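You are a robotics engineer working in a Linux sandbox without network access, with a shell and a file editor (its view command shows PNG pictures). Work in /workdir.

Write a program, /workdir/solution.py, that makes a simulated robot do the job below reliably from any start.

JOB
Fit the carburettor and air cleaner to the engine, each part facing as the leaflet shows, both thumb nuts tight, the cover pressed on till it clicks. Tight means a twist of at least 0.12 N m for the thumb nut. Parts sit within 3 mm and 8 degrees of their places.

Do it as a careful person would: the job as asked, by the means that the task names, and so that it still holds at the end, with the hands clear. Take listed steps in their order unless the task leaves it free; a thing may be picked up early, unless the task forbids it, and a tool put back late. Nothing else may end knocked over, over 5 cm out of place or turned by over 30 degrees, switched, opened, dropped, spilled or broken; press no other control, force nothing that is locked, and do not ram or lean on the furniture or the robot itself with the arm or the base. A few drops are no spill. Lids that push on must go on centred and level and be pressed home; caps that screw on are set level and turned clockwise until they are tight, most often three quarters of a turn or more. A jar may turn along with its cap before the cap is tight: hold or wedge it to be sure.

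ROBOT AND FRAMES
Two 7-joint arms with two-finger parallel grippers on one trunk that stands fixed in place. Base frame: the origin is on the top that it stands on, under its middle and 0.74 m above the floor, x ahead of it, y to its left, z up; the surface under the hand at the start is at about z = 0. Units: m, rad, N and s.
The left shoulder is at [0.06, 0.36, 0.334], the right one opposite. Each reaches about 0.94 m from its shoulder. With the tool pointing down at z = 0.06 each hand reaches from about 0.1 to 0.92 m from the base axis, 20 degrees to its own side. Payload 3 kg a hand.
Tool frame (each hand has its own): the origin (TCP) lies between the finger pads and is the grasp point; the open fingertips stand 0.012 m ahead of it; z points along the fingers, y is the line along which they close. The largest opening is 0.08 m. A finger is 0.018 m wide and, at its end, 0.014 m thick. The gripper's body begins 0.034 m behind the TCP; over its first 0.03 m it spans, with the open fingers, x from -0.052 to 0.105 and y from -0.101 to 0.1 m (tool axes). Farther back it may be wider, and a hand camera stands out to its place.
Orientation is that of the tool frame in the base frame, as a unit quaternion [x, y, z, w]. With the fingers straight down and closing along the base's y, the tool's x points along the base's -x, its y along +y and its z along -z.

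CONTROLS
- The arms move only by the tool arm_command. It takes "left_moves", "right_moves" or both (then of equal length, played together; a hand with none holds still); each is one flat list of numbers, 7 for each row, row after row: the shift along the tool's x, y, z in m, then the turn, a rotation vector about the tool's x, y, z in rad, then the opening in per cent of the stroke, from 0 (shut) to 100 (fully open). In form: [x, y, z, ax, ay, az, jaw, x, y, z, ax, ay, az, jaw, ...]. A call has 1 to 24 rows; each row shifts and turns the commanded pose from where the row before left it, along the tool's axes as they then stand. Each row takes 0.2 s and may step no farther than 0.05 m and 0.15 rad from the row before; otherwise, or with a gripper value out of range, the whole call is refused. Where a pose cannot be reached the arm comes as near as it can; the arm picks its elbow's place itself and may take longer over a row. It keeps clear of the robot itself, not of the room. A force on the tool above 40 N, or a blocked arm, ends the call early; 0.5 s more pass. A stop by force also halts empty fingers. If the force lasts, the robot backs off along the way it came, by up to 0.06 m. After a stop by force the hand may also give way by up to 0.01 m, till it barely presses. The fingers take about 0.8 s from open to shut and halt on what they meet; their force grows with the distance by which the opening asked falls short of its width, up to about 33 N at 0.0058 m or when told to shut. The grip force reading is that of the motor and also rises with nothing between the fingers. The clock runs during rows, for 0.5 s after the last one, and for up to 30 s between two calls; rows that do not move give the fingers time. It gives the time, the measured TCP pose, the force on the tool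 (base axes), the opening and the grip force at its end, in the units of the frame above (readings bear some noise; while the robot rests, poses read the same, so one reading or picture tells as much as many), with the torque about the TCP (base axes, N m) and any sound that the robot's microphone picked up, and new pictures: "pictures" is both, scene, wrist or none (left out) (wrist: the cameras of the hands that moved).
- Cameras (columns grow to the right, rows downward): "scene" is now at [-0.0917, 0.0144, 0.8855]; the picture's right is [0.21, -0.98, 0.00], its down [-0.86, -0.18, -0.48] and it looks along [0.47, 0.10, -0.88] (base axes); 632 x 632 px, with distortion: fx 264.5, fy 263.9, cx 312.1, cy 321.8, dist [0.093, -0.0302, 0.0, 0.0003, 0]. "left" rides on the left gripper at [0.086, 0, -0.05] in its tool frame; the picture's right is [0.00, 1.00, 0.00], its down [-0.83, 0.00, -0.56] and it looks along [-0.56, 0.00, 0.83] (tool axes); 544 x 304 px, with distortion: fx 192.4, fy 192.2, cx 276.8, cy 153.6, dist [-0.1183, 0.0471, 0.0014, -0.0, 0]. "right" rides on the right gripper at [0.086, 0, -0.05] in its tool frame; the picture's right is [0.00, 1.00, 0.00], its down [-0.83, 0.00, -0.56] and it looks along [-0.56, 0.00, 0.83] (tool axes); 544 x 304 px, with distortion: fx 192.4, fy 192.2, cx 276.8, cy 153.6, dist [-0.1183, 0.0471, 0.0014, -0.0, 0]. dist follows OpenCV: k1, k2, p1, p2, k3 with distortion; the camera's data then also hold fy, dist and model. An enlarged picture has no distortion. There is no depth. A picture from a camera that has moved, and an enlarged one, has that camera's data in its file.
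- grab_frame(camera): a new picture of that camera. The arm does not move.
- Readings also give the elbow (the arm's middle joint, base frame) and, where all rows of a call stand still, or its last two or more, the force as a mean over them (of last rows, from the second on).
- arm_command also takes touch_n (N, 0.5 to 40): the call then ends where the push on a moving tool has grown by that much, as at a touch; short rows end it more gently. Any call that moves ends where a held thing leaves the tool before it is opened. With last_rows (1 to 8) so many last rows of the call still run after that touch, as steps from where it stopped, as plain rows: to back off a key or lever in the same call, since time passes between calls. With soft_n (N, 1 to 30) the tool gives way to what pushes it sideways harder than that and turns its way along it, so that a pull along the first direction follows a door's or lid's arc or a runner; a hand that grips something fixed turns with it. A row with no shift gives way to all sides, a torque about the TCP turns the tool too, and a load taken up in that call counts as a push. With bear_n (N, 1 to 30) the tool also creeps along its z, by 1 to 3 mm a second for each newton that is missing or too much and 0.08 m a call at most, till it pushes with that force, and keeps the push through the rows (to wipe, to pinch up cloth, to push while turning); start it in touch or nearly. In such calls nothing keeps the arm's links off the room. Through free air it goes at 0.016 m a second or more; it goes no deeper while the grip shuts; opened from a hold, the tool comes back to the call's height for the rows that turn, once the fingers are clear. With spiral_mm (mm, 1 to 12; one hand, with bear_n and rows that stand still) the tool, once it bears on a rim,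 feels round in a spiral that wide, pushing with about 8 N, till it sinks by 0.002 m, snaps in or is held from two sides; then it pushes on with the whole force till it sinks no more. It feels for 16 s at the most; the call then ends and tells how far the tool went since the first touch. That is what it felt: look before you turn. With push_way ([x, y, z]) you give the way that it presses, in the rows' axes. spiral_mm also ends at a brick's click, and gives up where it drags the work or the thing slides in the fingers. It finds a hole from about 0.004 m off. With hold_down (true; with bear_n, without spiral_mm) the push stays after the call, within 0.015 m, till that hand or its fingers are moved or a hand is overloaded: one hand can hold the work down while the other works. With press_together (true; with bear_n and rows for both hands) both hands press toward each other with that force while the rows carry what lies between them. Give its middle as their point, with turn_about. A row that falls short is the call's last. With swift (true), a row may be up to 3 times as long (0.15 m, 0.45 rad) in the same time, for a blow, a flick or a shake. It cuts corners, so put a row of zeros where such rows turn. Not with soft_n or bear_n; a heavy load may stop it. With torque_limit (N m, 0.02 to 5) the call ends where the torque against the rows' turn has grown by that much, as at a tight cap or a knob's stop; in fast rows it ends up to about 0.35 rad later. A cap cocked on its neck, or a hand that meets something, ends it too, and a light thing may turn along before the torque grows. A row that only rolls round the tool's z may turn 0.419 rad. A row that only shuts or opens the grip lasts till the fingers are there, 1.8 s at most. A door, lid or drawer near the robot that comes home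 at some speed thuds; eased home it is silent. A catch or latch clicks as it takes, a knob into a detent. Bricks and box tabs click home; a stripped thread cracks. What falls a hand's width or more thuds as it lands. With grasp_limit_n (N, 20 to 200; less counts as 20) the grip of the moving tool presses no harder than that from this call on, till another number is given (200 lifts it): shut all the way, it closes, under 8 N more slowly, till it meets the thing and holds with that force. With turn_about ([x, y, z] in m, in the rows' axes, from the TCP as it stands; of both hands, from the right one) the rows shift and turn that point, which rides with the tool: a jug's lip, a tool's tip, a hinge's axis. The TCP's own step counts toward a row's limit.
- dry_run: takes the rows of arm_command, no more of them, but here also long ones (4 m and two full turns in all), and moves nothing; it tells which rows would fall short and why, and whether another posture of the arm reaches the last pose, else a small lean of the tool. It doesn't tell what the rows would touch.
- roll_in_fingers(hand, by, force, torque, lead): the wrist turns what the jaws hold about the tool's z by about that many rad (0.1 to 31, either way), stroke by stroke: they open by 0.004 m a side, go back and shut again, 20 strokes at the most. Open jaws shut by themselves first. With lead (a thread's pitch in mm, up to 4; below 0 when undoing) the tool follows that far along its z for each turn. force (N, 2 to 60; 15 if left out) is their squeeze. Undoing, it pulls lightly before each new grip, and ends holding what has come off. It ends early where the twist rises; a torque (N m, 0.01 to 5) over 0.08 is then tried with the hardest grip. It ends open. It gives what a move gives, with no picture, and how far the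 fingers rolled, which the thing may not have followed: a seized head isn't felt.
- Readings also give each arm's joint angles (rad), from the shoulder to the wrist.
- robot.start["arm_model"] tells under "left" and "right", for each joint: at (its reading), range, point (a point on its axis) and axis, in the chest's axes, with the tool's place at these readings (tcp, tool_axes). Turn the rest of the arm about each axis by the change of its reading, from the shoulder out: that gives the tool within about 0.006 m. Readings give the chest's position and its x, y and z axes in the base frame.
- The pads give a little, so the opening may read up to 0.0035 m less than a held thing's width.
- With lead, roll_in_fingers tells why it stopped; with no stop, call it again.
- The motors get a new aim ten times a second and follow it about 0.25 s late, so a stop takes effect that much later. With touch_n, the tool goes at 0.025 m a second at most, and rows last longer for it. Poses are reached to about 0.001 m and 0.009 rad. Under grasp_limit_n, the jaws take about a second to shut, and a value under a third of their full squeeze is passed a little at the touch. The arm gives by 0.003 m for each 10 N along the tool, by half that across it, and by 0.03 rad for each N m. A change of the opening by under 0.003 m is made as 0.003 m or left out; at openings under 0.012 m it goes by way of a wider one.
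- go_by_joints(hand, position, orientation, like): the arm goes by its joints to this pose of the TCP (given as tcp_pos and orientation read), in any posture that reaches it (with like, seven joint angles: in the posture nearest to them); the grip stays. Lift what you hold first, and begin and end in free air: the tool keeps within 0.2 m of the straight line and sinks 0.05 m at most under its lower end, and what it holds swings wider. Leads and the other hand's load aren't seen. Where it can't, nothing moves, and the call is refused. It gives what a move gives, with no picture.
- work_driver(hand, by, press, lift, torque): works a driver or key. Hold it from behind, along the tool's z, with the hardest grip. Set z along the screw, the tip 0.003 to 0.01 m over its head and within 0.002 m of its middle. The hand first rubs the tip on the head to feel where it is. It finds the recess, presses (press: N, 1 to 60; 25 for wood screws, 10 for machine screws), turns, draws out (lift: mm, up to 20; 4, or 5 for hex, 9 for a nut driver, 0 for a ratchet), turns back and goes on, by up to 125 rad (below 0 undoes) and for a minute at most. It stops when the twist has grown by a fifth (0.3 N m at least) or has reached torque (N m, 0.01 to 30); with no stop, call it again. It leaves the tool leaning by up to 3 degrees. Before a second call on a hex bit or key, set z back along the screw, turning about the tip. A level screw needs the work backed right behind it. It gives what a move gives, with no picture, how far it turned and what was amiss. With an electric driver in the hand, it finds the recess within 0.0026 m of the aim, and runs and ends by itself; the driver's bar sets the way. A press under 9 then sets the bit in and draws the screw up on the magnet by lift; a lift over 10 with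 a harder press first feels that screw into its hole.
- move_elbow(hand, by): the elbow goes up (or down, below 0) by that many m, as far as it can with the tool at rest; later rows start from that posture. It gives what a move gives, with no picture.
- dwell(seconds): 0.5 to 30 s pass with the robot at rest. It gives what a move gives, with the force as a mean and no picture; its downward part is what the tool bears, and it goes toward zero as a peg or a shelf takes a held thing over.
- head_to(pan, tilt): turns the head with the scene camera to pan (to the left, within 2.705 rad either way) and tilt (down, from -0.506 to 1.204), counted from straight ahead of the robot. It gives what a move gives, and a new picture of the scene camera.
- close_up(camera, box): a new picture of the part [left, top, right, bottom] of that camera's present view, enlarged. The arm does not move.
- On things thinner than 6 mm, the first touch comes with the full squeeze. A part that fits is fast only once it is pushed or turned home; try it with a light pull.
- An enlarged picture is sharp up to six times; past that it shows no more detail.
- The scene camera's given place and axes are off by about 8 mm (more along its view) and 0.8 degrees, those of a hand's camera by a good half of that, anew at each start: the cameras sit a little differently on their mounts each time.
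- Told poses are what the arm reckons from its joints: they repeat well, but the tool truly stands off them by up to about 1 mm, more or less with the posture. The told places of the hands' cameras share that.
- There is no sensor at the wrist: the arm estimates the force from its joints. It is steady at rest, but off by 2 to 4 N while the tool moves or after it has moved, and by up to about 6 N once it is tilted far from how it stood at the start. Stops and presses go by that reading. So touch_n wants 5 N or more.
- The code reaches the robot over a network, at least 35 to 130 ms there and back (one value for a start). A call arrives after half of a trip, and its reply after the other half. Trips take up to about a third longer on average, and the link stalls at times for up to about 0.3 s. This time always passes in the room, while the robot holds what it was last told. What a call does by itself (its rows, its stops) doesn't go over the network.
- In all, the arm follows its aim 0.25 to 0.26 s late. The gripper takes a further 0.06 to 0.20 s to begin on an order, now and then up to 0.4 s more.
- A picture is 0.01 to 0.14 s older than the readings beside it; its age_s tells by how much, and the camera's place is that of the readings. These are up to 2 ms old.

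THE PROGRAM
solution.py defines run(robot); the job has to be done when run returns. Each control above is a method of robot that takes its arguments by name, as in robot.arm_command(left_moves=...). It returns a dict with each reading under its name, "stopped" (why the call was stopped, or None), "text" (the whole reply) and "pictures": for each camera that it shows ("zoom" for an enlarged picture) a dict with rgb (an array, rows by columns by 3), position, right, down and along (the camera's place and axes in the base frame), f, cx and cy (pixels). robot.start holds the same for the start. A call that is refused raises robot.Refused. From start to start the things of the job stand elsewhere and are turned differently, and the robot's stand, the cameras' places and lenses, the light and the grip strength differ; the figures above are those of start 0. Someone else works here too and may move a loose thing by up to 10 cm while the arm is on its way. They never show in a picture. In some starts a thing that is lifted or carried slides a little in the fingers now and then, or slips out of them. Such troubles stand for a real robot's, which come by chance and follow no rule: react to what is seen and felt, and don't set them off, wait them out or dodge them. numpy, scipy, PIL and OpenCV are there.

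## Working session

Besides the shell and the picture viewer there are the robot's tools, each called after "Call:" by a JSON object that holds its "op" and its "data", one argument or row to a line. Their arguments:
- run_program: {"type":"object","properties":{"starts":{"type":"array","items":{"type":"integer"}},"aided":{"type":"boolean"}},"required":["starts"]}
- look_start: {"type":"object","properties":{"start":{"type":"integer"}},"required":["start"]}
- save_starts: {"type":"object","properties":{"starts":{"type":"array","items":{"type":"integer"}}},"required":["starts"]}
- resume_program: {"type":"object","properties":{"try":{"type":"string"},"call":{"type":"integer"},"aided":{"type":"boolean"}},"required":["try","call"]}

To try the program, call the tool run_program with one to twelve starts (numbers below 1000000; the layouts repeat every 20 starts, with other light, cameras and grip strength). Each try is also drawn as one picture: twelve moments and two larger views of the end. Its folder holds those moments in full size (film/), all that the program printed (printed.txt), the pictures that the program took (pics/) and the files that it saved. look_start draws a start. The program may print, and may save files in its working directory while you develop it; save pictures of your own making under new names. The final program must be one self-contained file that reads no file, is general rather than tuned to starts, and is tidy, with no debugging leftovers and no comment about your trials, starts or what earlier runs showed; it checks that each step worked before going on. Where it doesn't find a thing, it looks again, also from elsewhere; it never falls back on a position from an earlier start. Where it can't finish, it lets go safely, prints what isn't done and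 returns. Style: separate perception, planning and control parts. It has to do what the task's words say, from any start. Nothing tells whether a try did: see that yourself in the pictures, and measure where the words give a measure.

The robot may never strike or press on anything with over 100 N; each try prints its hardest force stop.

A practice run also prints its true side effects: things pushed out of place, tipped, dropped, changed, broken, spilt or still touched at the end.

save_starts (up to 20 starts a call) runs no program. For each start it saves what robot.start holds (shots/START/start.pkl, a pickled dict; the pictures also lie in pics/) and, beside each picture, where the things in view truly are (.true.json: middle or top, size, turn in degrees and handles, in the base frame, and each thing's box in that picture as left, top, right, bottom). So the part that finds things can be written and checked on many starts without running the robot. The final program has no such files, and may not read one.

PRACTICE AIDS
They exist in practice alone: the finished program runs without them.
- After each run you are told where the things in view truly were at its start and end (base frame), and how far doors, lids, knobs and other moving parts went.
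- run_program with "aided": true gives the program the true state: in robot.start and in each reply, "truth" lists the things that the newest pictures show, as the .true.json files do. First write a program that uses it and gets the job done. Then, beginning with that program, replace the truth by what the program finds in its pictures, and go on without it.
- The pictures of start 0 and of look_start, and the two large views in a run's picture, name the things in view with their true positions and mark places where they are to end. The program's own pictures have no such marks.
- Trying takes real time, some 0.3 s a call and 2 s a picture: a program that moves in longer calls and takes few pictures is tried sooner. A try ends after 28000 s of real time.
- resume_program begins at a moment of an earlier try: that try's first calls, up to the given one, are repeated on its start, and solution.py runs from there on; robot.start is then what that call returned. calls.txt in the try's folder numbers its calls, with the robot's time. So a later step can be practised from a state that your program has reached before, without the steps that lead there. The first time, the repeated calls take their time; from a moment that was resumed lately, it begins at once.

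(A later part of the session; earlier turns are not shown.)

```bash
cd /workdir && cat src/a_geometry.py src/b_catalogue.py
```

```text
"""Fit a carburettor and an air cleaner to a small engine.

The sections are: geometry, the catalogue of the kit, perception, planning,
control, and the job that ties them together. Poses are 4 x 4 matrices in
metres; the catalogue's dimensions are written in millimetres.
"""
from dataclasses import dataclass, field, replace
from functools import lru_cache, partial
from itertools import product
from typing import Callable

import cv2
import numpy as np
from numpy.lib.stride_tricks import sliding_window_view
from scipy.optimize import least_squares
from scipy.spatial.transform import Rotation

MM = 1e-3
DEG = np.pi / 180


# =============================================================================
# Geometry
# =============================================================================

def frame(position=(0, 0, 0), rotation=None):
    pose = np.eye(4)
    pose[:3, 3] = position
    if rotation is not None:
        pose[:3, :3] = rotation
    return pose


def shift(x=0.0, y=0.0, z=0.0):
    return frame((x, y, z))


def turn(x=0.0, y=0.0, z=0.0):
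    """The turn by the rotation vector (x, y, z)."""
    return frame(rotation=cv2.Rodrigues(np.array([x, y, z], float))[0])


def inverse(pose):
    return np.linalg.inv(pose)


def apply(pose, points):
    """Points (..., n, 3) carried by one pose or by a stack of poses."""
    return points @ np.swapaxes(pose[..., :3, :3], -1, -2) + pose[..., None, :3, 3]


def nudged(pose, step):
    """The pose shifted by step[:3] and turned about its own origin by step[3:]."""
    return frame(pose[:3, 3] + step[:3], turn(*step[3:])[:3, :3] @ pose[:3, :3])


def step_between(start, end):
    """The step that nudges one pose into another."""
    twist = Rotation.from_matrix(end[:3, :3] @ start[:3, :3].T).as_rotvec()
    return np.r_[end[:3, 3] - start[:3, 3], twist]


def between(start, end, share):
    return nudged(start, share * step_between(start, end))


def is_near(first, second, distance, angle):
    step = step_between(first, second)
    return np.linalg.norm(step[:3]) < distance and np.linalg.norm(step[3:]) < angle


def tilt(pose):
    return np.arccos(np.clip(pose[..., 2, 2], -1, 1))


def heading(pose):
    return np.arctan2(pose[1, 0], pose[0, 0])


def levelled(pose, height):
    return shift(pose[0, 3], pose[1, 3], height) @ turn(z=heading(pose))


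def pointing_down(yaw=0.0, pitch=0.0):
    """A tool with its fingers down and its camera toward -x, then pitched and yawed."""
    return turn(z=yaw) @ turn(y=np.pi + pitch)


def prism(low, high, radius, half=(0, 0), at=(0, 0), taper=0.0, wall=1e3):
    """An upright solid: a rectangle grown by a radius, which may taper along x or be hollow."""
    return [*(np.array([low, high, radius, *half, *at, wall]) * MM), taper]


def block(xs, ys, zs, radius=1.0):
    half = (np.ptp(xs) / 2 - radius, np.ptp(ys) / 2 - radius)
    return prism(*zs, radius, half, (np.mean(xs), np.mean(ys)))


def clearance(solids, points):
    """Signed distance of each point from the nearest of the solids."""
    nearest = np.full(points.shape[:-1], np.inf)
    for low, high, radius, half_x, half_y, at_x, at_y, wall, taper in solids:
        x, y = np.abs(points[..., 0] - at_x), np.abs(points[..., 1] - at_y)
        core = np.clip(x - y * taper / np.sqrt(1 - taper ** 2), 0, half_x)
        across = np.hypot(x - core, np.maximum(y - half_y, 0)) - radius + taper * core
        across = np.maximum(across, -across - wall)
        along = np.maximum(low - points[..., 2], points[..., 2] - high)
        outside = np.hypot(np.maximum(across, 0), np.maximum(along, 0))
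        nearest = np.minimum(nearest, outside + np.minimum(np.maximum(across, along), 0))
    return nearest


def runs_into(solids, starts, ways, margin, rounds):
    """Whether rays come within the margin of the solids, found by stepping as far as there is room."""
    met, run = np.zeros(len(starts), bool), np.full(len(starts), 1 * MM)
    for _ in range(rounds):
        room = clearance(solids, starts + ways * run[:, None]) - margin
        met |= room < 0
        run += np.maximum(room, 1 * MM)
    return met


def box_surface(xs, ys, zs, spacing):
    """Points all over the faces of a box."""
    ticks = [np.linspace(*ends, int(np.ceil(np.ptp(ends) / spacing)) + 1) for ends in (xs, ys, zs)]
    grid = np.stack(np.meshgrid(*ticks, indexing='ij'), -1)
    on_face = np.ones(grid.shape[:3], bool)
    on_face[1:-1, 1:-1, 1:-1] = False
    return grid[on_face] * MM


def curve(corners, spacing=2.0, closed=True):
    """Evenly spaced points along a polygon, as rows of position, tangent and sheet thickness."""
    corners = np.array(corners, float)
    if closed:
        corners = np.vstack([corners, corners[:1]])
    run = np.r_[0, np.cumsum(np.linalg.norm(np.diff(corners, axis=0), axis=1))]
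    count = max(int(run[-1] / spacing) // 2 * 2, 16 if closed else 4)
    marks = (np.arange(count) + 0.5) * run[-1] / count
    behind, here, ahead = (np.column_stack([np.interp(marks + lead, run, c) for c in corners.T])
                           for lead in (-0.2, 0, 0.2))
    tangent = ahead - behind
    return np.c_[here * MM, tangent / np.linalg.norm(tangent, axis=1, keepdims=True), np.zeros(count)]


def outline(z, discs, spacing=2.0):
    """The curve round a set of discs (x, y, radius) at one height."""
    angle = np.linspace(0, 2 * np.pi, 120, endpoint=False)
    normal = np.c_[np.cos(angle), np.sin(angle)]
    discs = np.array(discs, float)
    outermost = discs[np.argmax(normal @ discs[:, :2].T + discs[:, 2], axis=1)]
    return curve(np.c_[outermost[:, :2] + outermost[:, 2:] * normal, np.full(120, z)], spacing)


def circle(z, radius, x=0.0, spacing=2.0):
    return outline(z, [(x, 0, radius)], spacing)


def sheet(rim, holes, thickness):
    """The edges of a thin sheet's top, or with a thickness below 0 of its underside, each
    running with the material on its left."""
    edges = np.vstack([rim, np.vstack(holes) * [1, 1, 1, -1, -1, -1, 1]])
    edges[:, 6] = thickness * MM
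    return edges


# =============================================================================
# Catalogue: the kit, the leaflet's steps, the bench and the hand
# =============================================================================

STUD_X = 22.0               # the studs stand this far either side of the bore
STUD_HEIGHT = 71.5          # above the flange
FLANGE_Z = 0.098            # height of the engine's flange, m
BOARD_Z = 0.010             # height of the kit board's top, m
STUDS = (STUD_X, -STUD_X)
ON_SIDE, UPSIDE_DOWN = turn(x=np.pi / 2), turn(x=np.pi)


@dataclass(frozen=True)
class Grip:
    """Where the pads meet a part, in the part's frame."""
    point: tuple            # midway between the pads, mm
    angle: float            # of the closing line from the part's y axis, degrees
    width: float            # mm
    bite: float = 5.0       # how far the fingertips go past the point, mm
    margin: float = 8.0     # gap on each side while the fingers come down, mm
    rise: float = 3.0       # how much higher it may be taken where things are in the way, mm
    bottoms: bool = False   # whether the fingertips go on down till they touch
    roll: float = 0.0       # of the closing line out of the part's level, degrees
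    swing: float = 180.0    # the largest pitch of the hand at which it holds, degrees
    spare: bool = False     # whether it will only do for laying the part out afresh
    cost: float = 0.0

    @property
    def opening(self):
        return min((self.width + 2 * self.margin) * MM, STROKE)

    @property
    def release(self):
        return (self.width + 2 * min(self.margin, 4)) * MM


@dataclass(eq=False)
class Shape:
    """A part in its own frame: origin under its middle, z up, x along the studs."""
    name: str
    colours: list           # colours of the palette, each with points whose image shows it
    height: float
    edges: list             # crisp curves
    solids: list
    shafts: list = field(default_factory=list)      # upright cylinders: x, radius, low, high
    fold: int = 0           # symmetry about z; 0 for a round part
    grips: list = field(default_factory=list)
    pitches: tuple = (0, 12, -12, 22, 32)           # of the hand about the closing line, degrees
    rests: tuple = ()       # the other ways up in which it can lie
    layings: tuple = (0, 28)                        # leans at which it may be laid down, the best first
    two_sided: bool = False
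    proof: float = 0.6      # the share of its edges that a sighting has to bear out
    squeeze: float = 20.0   # limit of the grip force, N

    def __post_init__(self):
        self.edges = np.vstack(self.edges)
        self.height *= MM
        self.middle = np.array([0, 0, self.height / 2])
        self.radius = np.hypot(*self.edges[:, :2].T).max()
        self.turned_over = shift(z=self.height) @ UPSIDE_DOWN
        self.hull = np.vstack([self.edges[::3, :3], self.edges[::3, :3] * [1, 1, 0]])


def twins(shape, count=8, flipped=False):
    """The motions that leave the shape as it is; flipped includes turning it over."""
    count = shape.fold or count
    turns = [turn(z=2 * np.pi * k / count) for k in range(count)]
    if flipped and shape.two_sided:
        turns += [shape.turned_over @ twin for twin in turns]
    return turns


def nearest_twin(shape, pose, wanted):
    """Of the poses that look the same, the one that is turned most like the wanted one."""
    return max((pose @ twin for twin in twins(shape, 180, flipped=True)),
               key=lambda twin: np.sum(twin[:3, :3] * wanted[:3, :3]))


def lozenge(z, inset=0.0):
    return outline(z, [(0, 0, 19 - inset), (STUD_X, 0, 9 - inset), (-STUD_X, 0, 9 - inset)])


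def lozenge_solid(low, high):
    return prism(low, high, 19, (STUD_X, 0), taper=10 / STUD_X)


def plate(z, xs, ys, radius):
    return outline(z, [(x - np.sign(x) * radius, y - np.sign(y) * radius, radius)
                       for x in xs for y in ys])


def holes(z, bore, stud):
    return [circle(z, bore), circle(z, stud, STUD_X), circle(z, stud, -STUD_X)]


def edge_grips(point, angle, width, cost=0.0):
    """The grips of a sheet by its edges: with room under it, and off a bare top."""
    return [Grip(point, angle, width, cost=cost),
            Grip(point, angle, width, bite=-0.75, bottoms=True, swing=23, cost=cost + 2)]


def ring_of_points(z, radius, x=0.0, y=0.0):
    return circle(z, radius, spacing=1e3)[:, :3] + np.array([x, y, 0]) * MM


# The engine's frame lies on its flange: x toward the spark plug, y away from the crankshaft.
ENGINE = Shape(
    'engine', [('steel', ring_of_points(0, 14))], 0, fold=2,
    edges=[lozenge(0, 0.15), circle(-0.6, 8.8), *(circle(STUD_HEIGHT, 1.7, x) for x in STUDS)],
    shafts=[(x, 3, 3, STUD_HEIGHT - 1.5) for x in STUDS],
    solids=[lozenge_solid(-10, 0), *(prism(0, STUD_HEIGHT - 1.3, 3, at=(x, 0)) for x in STUDS)])
ENGINE_BODY = [
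    *(prism(0, STUD_HEIGHT, 3, at=(x, 0)) for x in STUDS), lozenge_solid(-10, 0),
    block((-40, 60), (-35, 35), (-88, -10)),        # cylinder
    block((-108, -35), (-42, 42), (-88, -6)),       # crankcase
    block((-80, -60), (-65, 0), (-55, -31)),        # crankshaft
    block((60, 103), (-10, 10), (-55, -30)),        # spark plug
    block((-95, 90), (-65, 65), (-88, -78))]        # stand
BARE_STAND = np.vstack([ring_of_points(-78, 3, 76, y) for y in (-28, 28)])
BENCH = [
    block((-900, 900), (-400, 500), (-200, -98)),   # table
    block((-410, 410), (-150, 150), (-200, -88))]   # kit board
RAILS = [block((x + side - 2.3, x + side + 2.3), (y - half, y + half), (-88, -79))     # for the flat parts
         for x, y, half in ((-175, -85, 22), (-175, -5, 22), (-365, -75, 26)) for side in (-14.3, 14.3)]
PEGS = [prism(-88, -80, 2.5, at=(x, -113)) for x in (-60, 60)]                          # for the nuts
BOARD_TOP = np.array([(x, y, -88) for x in range(-390, 391, 20) for y in range(-130, 131, 20)]) * MM
LECTERN = [block((-295, 265), (-3, 200), (-50, 330))]       # it carries the leaflet
LECTERN_PLACE = shift(0, 0.163, -FLANGE_Z) @ turn(x=-36 * DEG)

GASKET = Shape(
    'gasket', [('mint', ring_of_points(1.5, 14))], 1.5, fold=2, two_sided=True,
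    edges=[sheet(lozenge(1.5, 0.05), holes(1.5, 9, 3.55), 0.9)],
    solids=[lozenge_solid(0, 1.5)],
    grips=[*(grip for angle, width, cost in ((0, 38, 0), (27, 38, 3), (-27, 38, 3), (90, 62, 3.5))
             for grip in edge_grips((0, 0, 0.75), angle, width, cost)),
           # Taken aslant off a bare top, it turns till its sides lie along the pads.
           *(Grip((0, 0, 0.75), angle, 38, bite=-0.75, margin=abs(angle) / 3.8, bottoms=True, swing=15,
                  spare=True, cost=5) for angle in (45, -45, 62, -62))],
    pitches=(0, 12, 22))

INSULATOR = Shape(
    'insulator block', [('brown', ring_of_points(8, 14))], 16, fold=2, two_sided=True, squeeze=200,
    edges=[lozenge(15.7), lozenge(0.3), *holes(16, 9.6, 4.1), *holes(0, 9.6, 4.1)],
    solids=[lozenge_solid(0, 16)],
    grips=[Grip((0, 0, 10), angle, width, rise=7.5, cost=cost) for angle, width, cost in (
        (0, 38, 0), (27, 38, 0.1), (-27, 38, 0.1), (90, 62, 0.3), (77, 61, 1), (-77, 61, 1))])

BAFFLE = Shape(
    'baffle plate', [('steel', ring_of_points(1.5, 15))], 1.5, fold=1,
    edges=[*(sheet(plate(z, (-33.9, 33.9), (-29.6, 26.8), 5), holes(z, 9, 3.5), thickness)
             for z, thickness in ((1.5, 0.8), (0, -0.8))),
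           curve([(-28.8, 27, 2), (-28.8, 27, 24.3), (28.8, 27, 24.3), (28.8, 27, 2)], closed=False)],
    solids=[block((-34, 34), (-29.5, 27), (0, 1.5), 5), block((-28.5, 28.5), (26.5, 29), (0, 23.5))],
    grips=[*edge_grips((0, 0, 0.75), 90, 68), Grip((0, 27.8, 18), 0, 1.5, margin=7, cost=1.2),
           Grip((0, 14, 0.75), 90, 68, spare=True)],
    pitches=(0, 12, -12, 22, -22, 32, -32), rests=(turn(x=158.5 * DEG),), layings=(0, 30, 70, 158.5))

CARBURETTOR = Shape(
    'carburettor', [('steel', ring_of_points(34, 13)), ('red', ring_of_points(21, 2, y=-28)),
                    ('yellow', np.linspace((-14, 19, 28.5), (14, 19, 28.5), 9) * MM)],
    34, fold=1, squeeze=200,
    edges=[plate(34, (-28.9, 28.9), (-15.9, 15.9), 5.4), *holes(34, 9.6, 4.2)],
    solids=[block((-29, 29), (-16, 16), (0, 34), 5.4), block((-19, 19), (-21, 19.5), (4, 30)),
            prism(9, 25, 8, at=(0, -26)), block((-38, 34), (-10, 10), (4, 22))],
    grips=[Grip((0, 0, 29), 90, 58), *(Grip((0, 0, 29), angle, 62, spare=True, cost=1) for angle in (68, 112)),
           Grip((0, 0, 32.5), 0, 32, bite=1.5, rise=0, swing=0, spare=True, cost=2)],
    pitches=(0, 12, -12, 22, 32, 42))

BASE = Shape(
    'filter base', [('black', ring_of_points(4, 45))], 14, fold=2, proof=0.55, squeeze=200,
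    edges=[sheet(circle(3.3, 61, spacing=5), holes(3.3, 8.9, 3.45), 2.2),
           circle(7, 33, spacing=4), circle(7, 34.8, spacing=4),
           circle(12.7, 54.5, spacing=5), circle(12.7, 56.4, spacing=5)],
    solids=[prism(0, 3.5, 60.8), prism(0, 7.2, 35, wall=2), prism(0, 12.9, 56.8, wall=2.4)],
    grips=[*(Grip((0, 0, 7), angle, 70, bite=1.8, margin=2.8, rise=0, bottoms=True, swing=0, cost=2)
             for angle in (90, 45, 0, -45)),
           *(Grip((-55.6 * np.sin(angle * DEG), 55.6 * np.cos(angle * DEG), 10), angle, 3, bite=4, margin=3.2, rise=1.5)
             for angle in (90, 45, 0, -45))],
    pitches=(0, 12))

# The nut is knurled from its top down, and plain at its foot.
NUT = Shape(
    'thumb nut', [('yellow', np.vstack([ring_of_points(z, 6) for z in (8.5, 17)]))], 17,
    rests=(ON_SIDE,), layings=(0, 28, 90, 120, 180), proof=0.8, squeeze=200,
    edges=[circle(16.7, 7.9, spacing=1.3), circle(17, 4.1), circle(0.3, 7.9, spacing=1.3), circle(0, 4.1)],
    shafts=[(0, 8, 1, 16)], solids=[prism(0, 17, 7.9)],
    grips=[Grip((0, 0, 12), 0, 16, margin=6), Grip((0, 0, 5), 0, 16, margin=6, cost=1),
           *(Grip((0, 0, 8.5), angle, width, margin=6, roll=90, swing=23, spare=True, cost=cost)
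             for angle, width, cost in ((0, 17, 1), (25, 20, 3), (-25, 20, 3), (65, 20, 3), (-65, 20, 3)))])
NUT_BANDS = ((1.5, 2.5, 3.5), (12.5, 13.5, 14.5))       # heights in the plain band and in the knurling

ELEMENT = Shape(
    'filter element', [('orange', ring_of_points(32, 41))], 32, two_sided=True,
    edges=[circle(z, radius, spacing=4) for z in (0, 32) for radius in (36, 46)],
    solids=[prism(0, 32, 46, wall=10)],
    grips=[Grip((0, 41, 26), 0, 10, margin=6)])

SLEEVE = Shape(
    'pre-filter sleeve', [('yellow', ring_of_points(28, 50))], 30, two_sided=True,
    edges=[circle(z, radius, spacing=4) for z in (0.5, 29.5) for radius in (47, 53.5)],
    solids=[prism(0, 30, 53.5, wall=6.5)],
    grips=[Grip((0, 50.2, 26), 0, 6.5, bite=4, margin=6)])

COVER = Shape(
    'filter cover', [('purple', ring_of_points(38, 35))], 56, squeeze=200,
    edges=[circle(0, 61, spacing=4), circle(36.3, 60.3, spacing=4), circle(56.5, 15.9)],
    shafts=[(0, 61, 2, 34), (0, 17.5, 43, 55)],
    solids=[prism(0, 36.5, 61), prism(0, 41, 40), prism(0, 54.5, 17.5)],
    grips=[Grip((0, 0, 50), 0, 35)], pitches=(0, 12, 22, 32))


@dataclass(frozen=True)
class Step:
    """A step of the leaflet. Levels are those of a part's underside above the flange."""
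    shape: Shape
    level: float            # when it is seated
    guided: float           # from here down it can no longer miss its place
    x: float = 0.0

    @property
    def seat(self):
        return shift(self.x * MM, 0, self.level * MM)


LEAFLET = [
    Step(GASKET, 0, 62),
    Step(INSULATOR, 1.5, 58),
    Step(BAFFLE, 17.5, 62),
    Step(GASKET, 19, 62),
    Step(CARBURETTOR, 20.5, 55),
    Step(BASE, 54.5, 63),
    Step(NUT, 58.5, 67.5, x=STUD_X),
    Step(NUT, 58.5, 67.5, x=-STUD_X),
    Step(ELEMENT, 58.5, 60.5),
    Step(SLEEVE, 58.5, 80),
    Step(COVER, 58.5, 68),
]


@lru_cache(maxsize=None)
def assembly(steps):
    """The engine's flange and studs with the parts of these steps on them, as one shape."""
    edges, solids, shafts, colours = [ENGINE.edges], list(ENGINE.solids), list(ENGINE.shafts), ENGINE.colours
    for step in steps:
        x, _, z = offset = step.seat[:3, 3]
        if step.shape is BASE:      # it hides all that is under it
            edges = [part[part[:, 2] > z] for part in edges]
        edges.append(step.shape.edges + np.r_[offset, np.zeros(4)])
        solids += [np.add(solid, [z, z, 0, 0, 0, x, 0, 0, 0]) for solid in step.shape.solids]
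        shafts += [np.add(shaft, [step.x, 0, step.level, step.level]) for shaft in step.shape.shafts]
        colours = [(colour, points + offset) for colour, points in step.shape.colours]
    return Shape('engine', colours, 0, edges, solids, shafts, fold=1 if len(steps) > 2 else 2)


# The shades of everything on the bench, as red, green and blue.
PALETTE = {
    'wood': [(157, 133, 95)], 'mat': [(79, 98, 78)], 'blue': [(51, 62, 80)], 'mint': [(80, 130, 86)],
    'brown': [(85, 45, 30)], 'steel': [(170, 165, 152)], 'black': [(42, 38, 35)], 'purple': [(100, 61, 79)],
    'yellow': [(203, 174, 42), (170, 128, 38), (100, 68, 16)], 'orange': [(195, 75, 40)], 'red': [(195, 50, 41)],
}

# The hand, in its tool frame.
CAMERA_MOUNT = frame((0.0862, 0, -0.0505), (turn(y=-34.16 * DEG) @ turn(z=np.pi / 2))[:3, :3])
FINGERTIP = 0.012
STROKE = 0.08
HOUSING = ((-19, 19), (-102, 102), (-59, -34))      # the part of the gripper that the camera sees
HAND_BOXES = [                                      # x, y, z and the spacing of points on them
    ((-17, 17), (-48, 48), (-59, -34), 4),          # between the fingers
    ((-19, 19), (48, 102), (-59, -34), 13), ((-19, 19), (-102, -48), (-59, -34), 13),
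    ((-22, 22), (-102, 102), (-110, -59), 11),
    ((-52, -30), (-35, 35), (-85, -43), 12),        # connector
    ((22, 75), (-15, 15), (-83, -60), 15),          # camera bracket
    ((75, 108), (-15, 15), (-83, -47), 12),         # camera
    ((-50, 50), (-50, 90), (-230, -110), 25)]       # wrist


def finger_boxes(opening):
    inner = opening / MM / 2
    steps = ((14, (-6, 12)), (20, (-16, -6)), (26, (-34, -16)))
    return [((-9, 9), (side * inner, side * (inner + thick)), zs)
            for side in (1, -1) for thick, zs in steps]


@lru_cache(maxsize=None)
def hand_points(opening):
    return np.vstack([*(box_surface(*box, 4.5) for box in finger_boxes(opening)),
                      *(box_surface(*box) for box in HAND_BOXES)])
```

Call:
{"op": "run_program", "data": {
  "starts": [117,118,119,120,121,122,123,124,125,126,127,128],
  "aided": true
}}

```text
start 117: the program ran to its end; ended at 559 s after 401 calls; force stops 1, the hardest at 46 N; side effects: none; picture: runs/027_start117/film.png
truly, at the start (base frame, m): intake gasket middle [0.29, 0.075, 0.02], turned -90.0 degrees; insulator block middle [0.176, 0.044, 0.008], turned 55.0 degrees; baffle plate middle [0.299, 0.265, 0.031], turned -90.0 degrees; intake gasket middle [0.37, 0.075, 0.02], turned -90.0 degrees; new carburettor middle [0.421, 0.219, 0.027], turned 78.0 degrees; filter base middle [0.465, -0.292, 0.017], turned -5.0 degrees; pleated element middle [0.491, -0.456, 0.026], turned 50.0 degrees; pre-filter sleeve middle [0.288, -0.29, 0.025], turned -90.0 degrees; thumb nut middle [0.233, -0.058, 0.019], turned 115.0 degrees; thumb nut middle [0.178, -0.143, 0.009], turned -46.0 degrees; filter cover middle [0.249, -0.465, 0.037], turned -25.0 degrees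; intake leaflet middle [0.649, -0.072, 0.133], turned -91.0 degrees; short engine middle [0.375, -0.095, 0.09], turned -90.0 degrees
truly, at the end (base frame, m): intake gasket middle [0.375, -0.1, 0.099], turned -90.0 degrees; new carburettor middle [0.369, -0.098, 0.136], turned -90.0 degrees; filter base middle [0.376, -0.1, 0.16], turned 90.0 degrees; pleated element middle [0.375, -0.1, 0.173], turned 94.0 degrees; pre-filter sleeve middle [0.375, -0.1, 0.172], turned -91.0 degrees; filter cover middle [0.376, -0.1, 0.185], turned 64.0 degrees; short engine middle [0.375, -0.095, 0.09], turned -90.0 degrees; intake kit board middle [0.375, -0.1, 0.01], turned -90.0 degrees; intake leaflet middle [0.649, -0.072, 0.133], turned -91.0 degrees; towel middle [0.338, 0.454, 0.022], its own corners [[0.307, 0.536, 0.003], [0.23, 0.459, 0.008], [0.449, 0.398, 0.003], [0.395, 0.524, 0.021]], 25% lying open
insulator block: it is no longer where it was
The carburettor and the air cleaner are fitted.

start 118: the program ran to its end; ended at 585 s after 416 calls; force stops 0; side effects: none; picture: runs/027_start118/film.png
truly, at the start (base frame, m): intake gasket middle [0.29, 0.225, 0.02], turned -90.0 degrees; insulator block middle [0.216, 0.177, 0.015], turned -107.0 degrees; baffle plate middle [0.299, 0.415, 0.031], turned -90.0 degrees; intake gasket middle [0.37, 0.225, 0.02], turned -90.0 degrees; new carburettor middle [0.46, 0.28, 0.027], turned -33.0 degrees; filter base middle [0.437, -0.145, 0.017], turned -90.0 degrees; pleated element middle [0.532, -0.318, 0.025], turned -80.0 degrees; pre-filter sleeve middle [0.288, -0.14, 0.025], turned -90.0 degrees; thumb nut middle [0.28, 0.132, 0.019], turned -107.0 degrees; thumb nut middle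 [0.274, 0.044, 0.019], turned 93.0 degrees; filter cover middle [0.242, -0.34, 0.035], turned -19.0 degrees; short engine middle [0.375, 0.055, 0.09], turned -90.0 degrees; intake leaflet middle [0.647, 0.031, 0.133], turned -90.0 degrees; intake kit board middle [0.375, 0.05, 0.01], turned -90.0 degrees
truly, at the end (base frame, m): intake gasket middle [0.375, 0.051, 0.118], turned -90.0 degrees; new carburettor middle [0.369, 0.052, 0.136], turned -90.0 degrees; filter base middle [0.376, 0.05, 0.16], turned -90.0 degrees; pleated element middle [0.376, 0.05, 0.173], turned 8.0 degrees; pre-filter sleeve middle [0.375, 0.051, 0.172], turned -91.0 degrees; filter cover middle [0.376, 0.05, 0.185], turned 15.0 degrees; short engine middle [0.375, 0.055, 0.09], turned -90.0 degrees; intake kit board middle [0.375, 0.05, 0.01], turned -90.0 degrees; intake leaflet middle [0.647, 0.031, 0.133], turned -90.0 degrees; towel middle [0.338, 0.604, 0.022], its own corners [[0.307, 0.686, 0.003], [0.23, 0.609, 0.008], [0.449, 0.548, 0.003], [0.395, 0.674, 0.021]], 25% lying open
thumb nut: it lies otherwise than it seemed
filter cover: the arm fell short
filter cover: stopped (left hand): the held thing left the tool
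The carburettor and the air cleaner are fitted.

start 119: the program ran to its end; ended at 579 s after 439 calls; force stops 1, the hardest at 44 N; side effects: none; picture: runs/027_start119/film.png
truly, at the start (base frame, m): intake gasket middle [0.29, 0.025, 0.02], turned -90.0 degrees; insulator block middle [0.262, 0.129, 0.018], turned 147.0 degrees; baffle plate middle [0.299, 0.215, 0.031], turned -90.0 degrees; intake gasket middle [0.37, 0.025, 0.02], turned -90.0 degrees; new carburettor middle [0.441, 0.158, 0.027], turned -155.0 degrees; filter base middle [0.437, -0.345, 0.017], turned -90.0 degrees; pleated element middle [0.505, -0.548, 0.024], turned -114.0 degrees; pre-filter sleeve middle [0.288, -0.34, 0.025], turned -90.0 degrees; thumb nut middle [0.229, -0.096, 0.019], turned -42.0 degrees; thumb nut middle [0.228, -0.162, 0.019], turned -72.0 degrees; filter cover middle [0.279, -0.555, 0.037], turned -176.0 degrees; intake leaflet middle [0.644, -0.129, 0.133], turned -91.0 degrees; short engine middle [0.375, -0.145, 0.09], turned -90.0 degrees
truly, at the end (base frame, m): new carburettor middle [0.368, -0.148, 0.136], turned -90.0 degrees; filter base middle [0.376, -0.15, 0.16], turned -90.0 degrees; pleated element middle [0.376, -0.15, 0.173], turned 22.0 degrees; filter cover middle [0.376, -0.15, 0.185], turned -47.0 degrees; short engine middle [0.375, -0.145, 0.09], turned -90.0 degrees; intake kit board middle [0.375, -0.15, 0.01], turned -90.0 degrees; intake leaflet middle [0.644, -0.129, 0.133], turned -91.0 degrees; towel middle [0.338, 0.404, 0.022], its own corners [[0.307, 0.486, 0.003], [0.23, 0.409, 0.008], [0.449, 0.348, 0.003], [0.395, 0.474, 0.021]], 25% lying open
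baffle plate: stopped in row 7 (left hand): the held thing left the tool
baffle plate: there is no way to take hold of it
carburettor: it has shifted in the fingers
filter cover: it is not in the fingers as it should be
filter cover: it is not in the fingers as it should be
filter cover: it needs a fresh grip
The carburettor and the air cleaner are fitted.

start 120: the program ran to its end; ended at 683 s after 457 calls; force stops 0; side effects: none; picture: runs/027_start120/film.png
truly, at the start (base frame, m): intake gasket middle [0.29, 0.325, 0.02], turned -90.0 degrees; baffle plate middle [0.299, 0.515, 0.031], turned -90.0 degrees; intake gasket middle [0.37, 0.325, 0.02], turned -90.0 degrees; new carburettor middle [0.456, 0.409, 0.027], turned 158.0 degrees; filter base middle [0.437, -0.045, 0.017], turned -90.0 degrees; pleated element middle [0.458, -0.244, 0.026], turned -144.0 degrees; pre-filter sleeve middle [0.288, -0.04, 0.025], turned -90.0 degrees; thumb nut middle [0.206, 0.206, 0.008], turned -90.0 degrees; thumb nut middle [0.185, 0.012, 0.009], turned -80.0 degrees; filter cover middle [0.224, -0.217, 0.035], turned 141.0 degrees; intake leaflet middle [0.643, 0.186, 0.133], turned -89.0 degrees; short engine middle [0.375, 0.155, 0.09], turned -90.0 degrees; intake kit board middle [0.375, 0.15, 0.01], turned -90.0 degrees
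truly, at the end (base frame, m): intake gasket middle [0.376, 0.15, 0.118], turned -90.0 degrees; baffle plate middle [0.375, 0.149, 0.128], turned -90.0 degrees; intake gasket middle [0.375, 0.15, 0.099], turned 90.0 degrees; new carburettor middle [0.369, 0.152, 0.136], turned -90.0 degrees; filter base middle [0.375, 0.15, 0.16], turned -90.0 degrees; pleated element middle [0.458, -0.244, 0.026], turned -144.0 degrees; pre-filter sleeve middle [0.288, -0.04, 0.025], turned -90.0 degrees; thumb nut middle [0.417, 0.492, 0.019], turned 21.0 degrees; thumb nut middle [0.375, 0.128, 0.165], turned -97.0 degrees; filter cover middle [0.224, -0.217, 0.035], turned 141.0 degrees; towel middle [0.338, 0.704, 0.022], its own corners [[0.307, 0.786, 0.003], [0.23, 0.709, 0.008], [0.449, 0.648, 0.003], [0.395, 0.774, 0.021]], 25% lying open; short engine middle [0.375, 0.155, 0.09], turned -90.0 degrees; intake leaflet middle [0.648, 0.187, 0.133], turned -88.0 degrees
insulator block: the insulator block had to be laid out afresh
thumb nut: it lies otherwise than it seemed
thumb nut: the thumb nut had to be laid out afresh
thumb nut: the thumb nut had to be laid out afresh
thumb nut: stopped (right hand): the held thing left the tool
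thumb nut: it lies otherwise than it seemed
thumb nut: it lies otherwise than it seemed
thumb nut: the thumb nut had to be laid out afresh
thumb nut: it is no longer where it was
thumb nut: stopped (left hand): the held thing left the tool
thumb nut: stopped in row 5 (left hand): the held thing left the tool
thumb nut: the thumb nut had to be laid out afresh
thumb nut: it lies otherwise than it seemed
Stopped: too many setbacks with the thumb nut. Not fitted: thumb nut, filter element, pre-filter sleeve, filter cover.

start 121: the program ran to its end; ended at 619 s after 435 calls; force stops 2, the hardest at 48 N; side effects: none; picture: runs/027_start121/film.png
truly, at the start (base frame, m): intake gasket middle [0.29, 0.225, 0.02], turned -90.0 degrees; baffle plate middle [0.299, 0.415, 0.031], turned -90.0 degrees; intake gasket middle [0.37, 0.225, 0.02], turned -90.0 degrees; new carburettor middle [0.455, 0.32, 0.027], turned -156.0 degrees; filter base middle [0.437, -0.145, 0.017], turned -90.0 degrees; pleated element middle [0.516, -0.302, 0.026], turned -96.0 degrees; pre-filter sleeve middle [0.288, -0.14, 0.025], turned -90.0 degrees; thumb nut middle [0.382, 0.365, 0.019], turned 5.0 degrees; thumb nut middle [0.185, 0.073, 0.009], turned 144.0 degrees; filter cover middle [0.271, -0.307, 0.038], turned -143.0 degrees; intake leaflet middle [0.645, 0.05, 0.133], turned -90.0 degrees; towel middle [0.338, 0.604, 0.022], its own corners [[0.307, 0.686, 0.003], [0.23, 0.609, 0.008], [0.449, 0.548, 0.003], [0.395, 0.674, 0.021]], 25% lying open
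truly, at the end (base frame, m): baffle plate middle [0.374, 0.051, 0.128], turned -90.0 degrees; intake gasket middle [0.375, 0.05, 0.099], turned -90.0 degrees; new carburettor middle [0.369, 0.052, 0.136], turned -90.0 degrees; filter base middle [0.376, 0.05, 0.16], turned -90.0 degrees; pleated element middle [0.376, 0.05, 0.173], turned -46.0 degrees; thumb nut middle [0.375, 0.072, 0.165], turned -96.0 degrees; filter cover middle [0.376, 0.05, 0.185], turned -55.0 degrees; short engine middle [0.375, 0.055, 0.09], turned -90.0 degrees; intake kit board middle [0.375, 0.05, 0.01], turned -90.0 degrees; intake leaflet middle [0.645, 0.05, 0.133], turned -90.0 degrees; towel middle [0.338, 0.604, 0.022], its own corners [[0.307, 0.686, 0.003], [0.23, 0.609, 0.008], [0.449, 0.548, 0.003], [0.395, 0.674, 0.021]], 25% lying open
insulator block: the insulator block had to be laid out afresh
carburettor: it is no longer where it was
pre-filter sleeve: it is not in the fingers as it should be
filter cover: it will not go home
The carburettor and the air cleaner are fitted.

start 122: the program ran to its end; ended at 618 s after 445 calls; force stops 0; side effects: none; picture: runs/027_start122/film.png
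truly, at the start (base frame, m): intake gasket middle [0.29, 0.225, 0.02], turned -90.0 degrees; insulator block middle [0.217, 0.388, 0.015], turned 115.0 degrees; baffle plate middle [0.299, 0.415, 0.031], turned -90.0 degrees; intake gasket middle [0.37, 0.225, 0.02], turned -90.0 degrees; new carburettor middle [0.428, 0.365, 0.027], turned 95.0 degrees; filter base middle [0.437, -0.145, 0.017], turned -90.0 degrees; pleated element middle [0.462, -0.328, 0.026], turned 109.0 degrees; pre-filter sleeve middle [0.233, -0.131, 0.025], turned 93.0 degrees; thumb nut middle [0.286, 0.106, 0.019], turned -172.0 degrees; thumb nut middle [0.229, -0.039, 0.019], turned -91.0 degrees; filter cover middle [0.254, -0.317, 0.037], turned 65.0 degrees; intake leaflet middle [0.648, 0.048, 0.133], turned -92.0 degrees; short engine middle [0.375, 0.055, 0.09], turned -90.0 degrees
truly, at the end (base frame, m): intake gasket middle [0.375, 0.05, 0.118], turned -91.0 degrees; new carburettor middle [0.368, 0.052, 0.136], turned -90.0 degrees; filter base middle [0.375, 0.051, 0.16], turned -90.0 degrees; filter cover middle [0.375, 0.051, 0.185], turned 147.0 degrees; short engine middle [0.375, 0.055, 0.09], turned -90.0 degrees; intake kit board middle [0.375, 0.05, 0.01], turned -90.0 degrees; intake leaflet middle [0.648, 0.048, 0.133], turned -92.0 degrees; towel middle [0.338, 0.604, 0.022], its own corners [[0.307, 0.686, 0.003], [0.23, 0.609, 0.008], [0.449, 0.548, 0.003], [0.395, 0.674, 0.021]], 25% lying open
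insulator block: the insulator block had to be laid out afresh
thumb nut: it lies otherwise than it seemed
thumb nut: it lies otherwise than it seemed
thumb nut: it lies otherwise than it seemed
thumb nut: it is no longer where it was
The carburettor and the air cleaner are fitted.

start 123: the program ran to its end; ended at 570 s after 418 calls; force stops 1, the hardest at 45 N; side effects: none; picture: runs/027_start123/film.png
truly, at the start (base frame, m): intake gasket middle [0.29, 0.225, 0.02], turned -90.0 degrees; insulator block middle [0.195, 0.28, 0.013], turned -2.0 degrees; baffle plate middle [0.299, 0.415, 0.031], turned -90.0 degrees; intake gasket middle [0.37, 0.225, 0.02], turned -90.0 degrees; new carburettor middle [0.421, 0.385, 0.027], turned 103.0 degrees; filter base middle [0.437, -0.145, 0.017], turned -90.0 degrees; pleated element middle [0.466, -0.354, 0.026], turned 103.0 degrees; pre-filter sleeve middle [0.288, -0.14, 0.025], turned -90.0 degrees; thumb nut middle [0.262, 0.11, 0.019], turned -90.0 degrees; thumb nut middle [0.201, -0.115, 0.009], turned -100.0 degrees; filter cover middle [0.295, -0.314, 0.038], turned -165.0 degrees; intake leaflet middle [0.646, 0.049, 0.133], turned -89.0 degrees; short engine middle [0.375, 0.055, 0.09], turned -90.0 degrees; intake kit board middle [0.375, 0.05, 0.01], turned -90.0 degrees
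truly, at the end (base frame, m): intake gasket middle [0.375, 0.05, 0.118], turned -90.0 degrees; new carburettor middle [0.369, 0.052, 0.136], turned -90.0 degrees; filter base middle [0.376, 0.05, 0.16], turned -90.0 degrees; filter cover middle [0.376, 0.05, 0.185], turned -73.0 degrees; short engine middle [0.375, 0.055, 0.09], turned -90.0 degrees; intake kit board middle [0.375, 0.05, 0.01], turned -90.0 degrees; intake leaflet middle [0.648, 0.049, 0.133], turned -90.0 degrees; towel middle [0.338, 0.604, 0.022], its own corners [[0.307, 0.686, 0.003], [0.23, 0.609, 0.008], [0.449, 0.548, 0.003], [0.395, 0.674, 0.021]], 25% lying open
insulator block: the insulator block had to be laid out afresh
The carburettor and the air cleaner are fitted.

start 124: the program ran to its end; ended at 578 s after 419 calls; force stops 0; side effects: none; picture: runs/027_start124/film.png
truly, at the start (base frame, m): intake gasket middle [0.29, 0.125, 0.02], turned -90.0 degrees; insulator block middle [0.22, 0.259, 0.016], turned -110.0 degrees; baffle plate middle [0.299, 0.315, 0.031], turned -90.0 degrees; intake gasket middle [0.37, 0.125, 0.02], turned -90.0 degrees; new carburettor middle [0.441, 0.238, 0.027], turned 149.0 degrees; filter base middle [0.437, -0.245, 0.017], turned -90.0 degrees; pleated element middle [0.471, -0.375, 0.026], turned 74.0 degrees; pre-filter sleeve middle [0.288, -0.24, 0.025], turned -90.0 degrees; thumb nut middle [0.33, 0.256, 0.019], turned 81.0 degrees; thumb nut middle [0.174, -0.205, 0.009], turned -173.0 degrees; filter cover middle [0.259, -0.398, 0.038], turned -136.0 degrees; intake leaflet middle [0.643, -0.029, 0.133], turned -91.0 degrees
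truly, at the end (base frame, m): new carburettor middle [0.369, -0.048, 0.136], turned -91.0 degrees; filter base middle [0.375, -0.05, 0.16], turned -91.0 degrees; filter cover middle [0.375, -0.05, 0.185], turned -89.0 degrees; short engine middle [0.375, -0.045, 0.09], turned -90.0 degrees; intake kit board middle [0.375, -0.05, 0.01], turned -90.0 degrees; intake leaflet middle [0.643, -0.029, 0.133], turned -91.0 degrees; towel middle [0.338, 0.504, 0.022], its own corners [[0.307, 0.586, 0.003], [0.23, 0.509, 0.008], [0.449, 0.448, 0.003], [0.395, 0.574, 0.021]], 25% lying open
insulator block: the insulator block had to be laid out afresh
filter base: it lies otherwise than it seemed
The carburettor and the air cleaner are fitted.

start 125: the program ran to its end; ended at 595 s after 409 calls; force stops 0; side effects: none; picture: runs/027_start125/film.png
truly, at the start (base frame, m): intake gasket middle [0.29, 0.075, 0.02], turned -90.0 degrees; insulator block middle [0.22, 0.06, 0.017], turned -25.0 degrees; baffle plate middle [0.299, 0.265, 0.031], turned -90.0 degrees; intake gasket middle [0.37, 0.075, 0.02], turned -90.0 degrees; new carburettor middle [0.38, 0.163, 0.027], turned 158.0 degrees; filter base middle [0.437, -0.295, 0.017], turned -90.0 degrees; pleated element middle [0.5, -0.462, 0.026], turned -45.0 degrees; pre-filter sleeve middle [0.288, -0.29, 0.025], turned -90.0 degrees; thumb nut middle [0.256, -0.016, 0.019], turned 81.0 degrees; thumb nut middle [0.207, -0.146, 0.009], turned -154.0 degrees; filter cover middle [0.255, -0.476, 0.036], turned 25.0 degrees; intake leaflet middle [0.644, -0.018, 0.133], turned -90.0 degrees; short engine middle [0.375, -0.095, 0.09], turned -90.0 degrees
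truly, at the end (base frame, m): intake gasket middle [0.376, -0.1, 0.118], turned -90.0 degrees; new carburettor middle [0.369, -0.098, 0.136], turned -90.0 degrees; filter base middle [0.375, -0.1, 0.16], turned -90.0 degrees; pleated element middle [0.375, -0.1, 0.173], turned 1.0 degrees; filter cover middle [0.375, -0.1, 0.185], turned 118.0 degrees; short engine middle [0.375, -0.095, 0.09], turned -90.0 degrees; intake kit board middle [0.375, -0.1, 0.01], turned -90.0 degrees; intake leaflet middle [0.644, -0.018, 0.133], turned -90.0 degrees; towel middle [0.338, 0.454, 0.022], its own corners [[0.307, 0.536, 0.003], [0.23, 0.459, 0.008], [0.449, 0.398, 0.003], [0.395, 0.524, 0.021]], 25% lying open
insulator block: it is no longer where it was
insulator block: it lies otherwise than it seemed
The carburettor and the air cleaner are fitted.

start 126: the program ran to its end; ended at 529 s after 387 calls; force stops 1, the hardest at 40 N; side effects: none; picture: runs/027_start126/film.png
truly, at the start (base frame, m): intake gasket middle [0.29, 0.225, 0.02], turned -90.0 degrees; insulator block middle [0.168, 0.203, 0.008], turned 176.0 degrees; baffle plate middle [0.299, 0.415, 0.031], turned -90.0 degrees; intake gasket middle [0.37, 0.225, 0.02], turned -90.0 degrees; new carburettor middle [0.46, 0.392, 0.027], turned -107.0 degrees; filter base middle [0.437, -0.145, 0.017], turned -90.0 degrees; pleated element middle [0.503, -0.282, 0.026], turned 12.0 degrees; pre-filter sleeve middle [0.288, -0.14, 0.025], turned -90.0 degrees; thumb nut middle [0.442, 0.271, 0.019], turned 10.0 degrees; thumb nut middle [0.18, 0.026, 0.009], turned 162.0 degrees; filter cover middle [0.27, -0.319, 0.038], turned -19.0 degrees; towel middle [0.338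, 0.604, 0.022], its own corners [[0.307, 0.686, 0.003], [0.23, 0.609, 0.008], [0.449, 0.548, 0.003], [0.395, 0.674, 0.021]], 25% lying open; intake leaflet middle [0.652, 0.042, 0.133], turned -89.0 degrees
truly, at the end (base frame, m): intake gasket middle [0.375, 0.051, 0.099], turned -90.0 degrees; new carburettor middle [0.369, 0.052, 0.136], turned -90.0 degrees; filter base middle [0.375, 0.051, 0.16], turned -90.0 degrees; thumb nut middle [0.375, 0.072, 0.165], turned -49.0 degrees; filter cover middle [0.375, 0.051, 0.185], turned 68.0 degrees; short engine middle [0.375, 0.055, 0.09], turned -90.0 degrees; intake kit board middle [0.375, 0.05, 0.01], turned -90.0 degrees; intake leaflet middle [0.652, 0.042, 0.133], turned -89.0 degrees; towel middle [0.338, 0.604, 0.022], its own corners [[0.307, 0.686, 0.003], [0.23, 0.609, 0.008], [0.449, 0.548, 0.003], [0.395, 0.674, 0.021]], 25% lying open
The carburettor and the air cleaner are fitted.

start 127: the program ran to its end; ended at 613 s after 457 calls; force stops 1, the hardest at 47 N; side effects: none; picture: runs/027_start127/film.png
truly, at the start (base frame, m): intake gasket middle [0.29, 0.125, 0.02], turned -90.0 degrees; insulator block middle [0.21, 0.156, 0.014], turned 140.0 degrees; baffle plate middle [0.299, 0.315, 0.031], turned -90.0 degrees; intake gasket middle [0.37, 0.125, 0.02], turned -90.0 degrees; new carburettor middle [0.395, 0.346, 0.027], turned 25.0 degrees; filter base middle [0.437, -0.245, 0.017], turned -90.0 degrees; pleated element middle [0.489, -0.398, 0.026], turned 141.0 degrees; pre-filter sleeve middle [0.288, -0.24, 0.025], turned -90.0 degrees; thumb nut middle [0.33, 0.222, 0.019], turned -81.0 degrees; thumb nut middle [0.26, -0.151, 0.019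], turned 40.0 degrees; filter cover middle [0.299, -0.407, 0.038], turned 83.0 degrees; intake leaflet middle [0.646, -0.044, 0.133], turned -88.0 degrees; short engine middle [0.375, -0.045, 0.09], turned -90.0 degrees
truly, at the end (base frame, m): filter base middle [0.375, -0.049, 0.16], turned -90.0 degrees; filter cover middle [0.375, -0.049, 0.185], turned 177.0 degrees; short engine middle [0.375, -0.045, 0.09], turned -90.0 degrees; intake kit board middle [0.375, -0.05, 0.01], turned -90.0 degrees; intake leaflet middle [0.646, -0.044, 0.133], turned -88.0 degrees; towel middle [0.338, 0.504, 0.022], its own corners [[0.307, 0.586, 0.003], [0.23, 0.509, 0.008], [0.449, 0.448, 0.003], [0.395, 0.574, 0.021]], 25% lying open
filter base: stopped in row 3 (right hand): the held thing left the tool
filter base: stopped in row 4 (right hand): the held thing left the tool
filter base: stopped in row 1 (right hand): the held thing left the tool
filter cover: stopped (right hand): the held thing left the tool
The carburettor and the air cleaner are fitted.

start 128: the program ran to its end; ended at 562 s after 417 calls; force stops 1, the hardest at 44 N; side effects: none; picture: runs/027_start128/film.png
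truly, at the start (base frame, m): intake gasket middle [0.29, 0.225, 0.02], turned -90.0 degrees; insulator block middle [0.212, 0.394, 0.015], turned 47.0 degrees; baffle plate middle [0.299, 0.415, 0.031], turned -90.0 degrees; intake gasket middle [0.37, 0.225, 0.02], turned -90.0 degrees; new carburettor middle [0.475, 0.379, 0.027], turned 83.0 degrees; filter base middle [0.437, -0.145, 0.017], turned -90.0 degrees; pleated element middle [0.509, -0.349, 0.024], turned 54.0 degrees; pre-filter sleeve middle [0.288, -0.14, 0.025], turned -90.0 degrees; thumb nut middle [0.41, 0.362, 0.019], turned -158.0 degrees; thumb nut middle [0.208, 0.064, 0.009], turned 29.0 degrees; filter cover middle [0.256, -0.322, 0.037], turned 150.0 degrees; intake leaflet middle [0.641, 0.075, 0.133], turned -91.0 degrees; short engine middle [0.375, 0.055, 0.09], turned -90.0 degrees; intake kit board middle [0.375, 0.05, 0.01], turned -90.0 degrees
truly, at the end (base frame, m): new carburettor middle [0.369, 0.053, 0.136], turned -90.0 degrees; filter base middle [0.375, 0.05, 0.16], turned -90.0 degrees; thumb nut middle [0.375, 0.072, 0.165], turned 147.0 degrees; filter cover middle [0.375, 0.05, 0.185], turned -112.0 degrees; short engine middle [0.375, 0.055, 0.09], turned -90.0 degrees; intake kit board middle [0.375, 0.05, 0.01], turned -90.0 degrees; intake leaflet middle [0.641, 0.075, 0.133], turned -91.0 degrees; towel middle [0.338, 0.604, 0.022], its own corners [[0.307, 0.686, 0.003], [0.23, 0.609, 0.008], [0.449, 0.548, 0.003], [0.395, 0.674, 0.021]], 25% lying open
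insulator block: the insulator block had to be laid out afresh
thumb nut: it lies otherwise than it seemed
The carburettor and the air cleaner are fitted.
```

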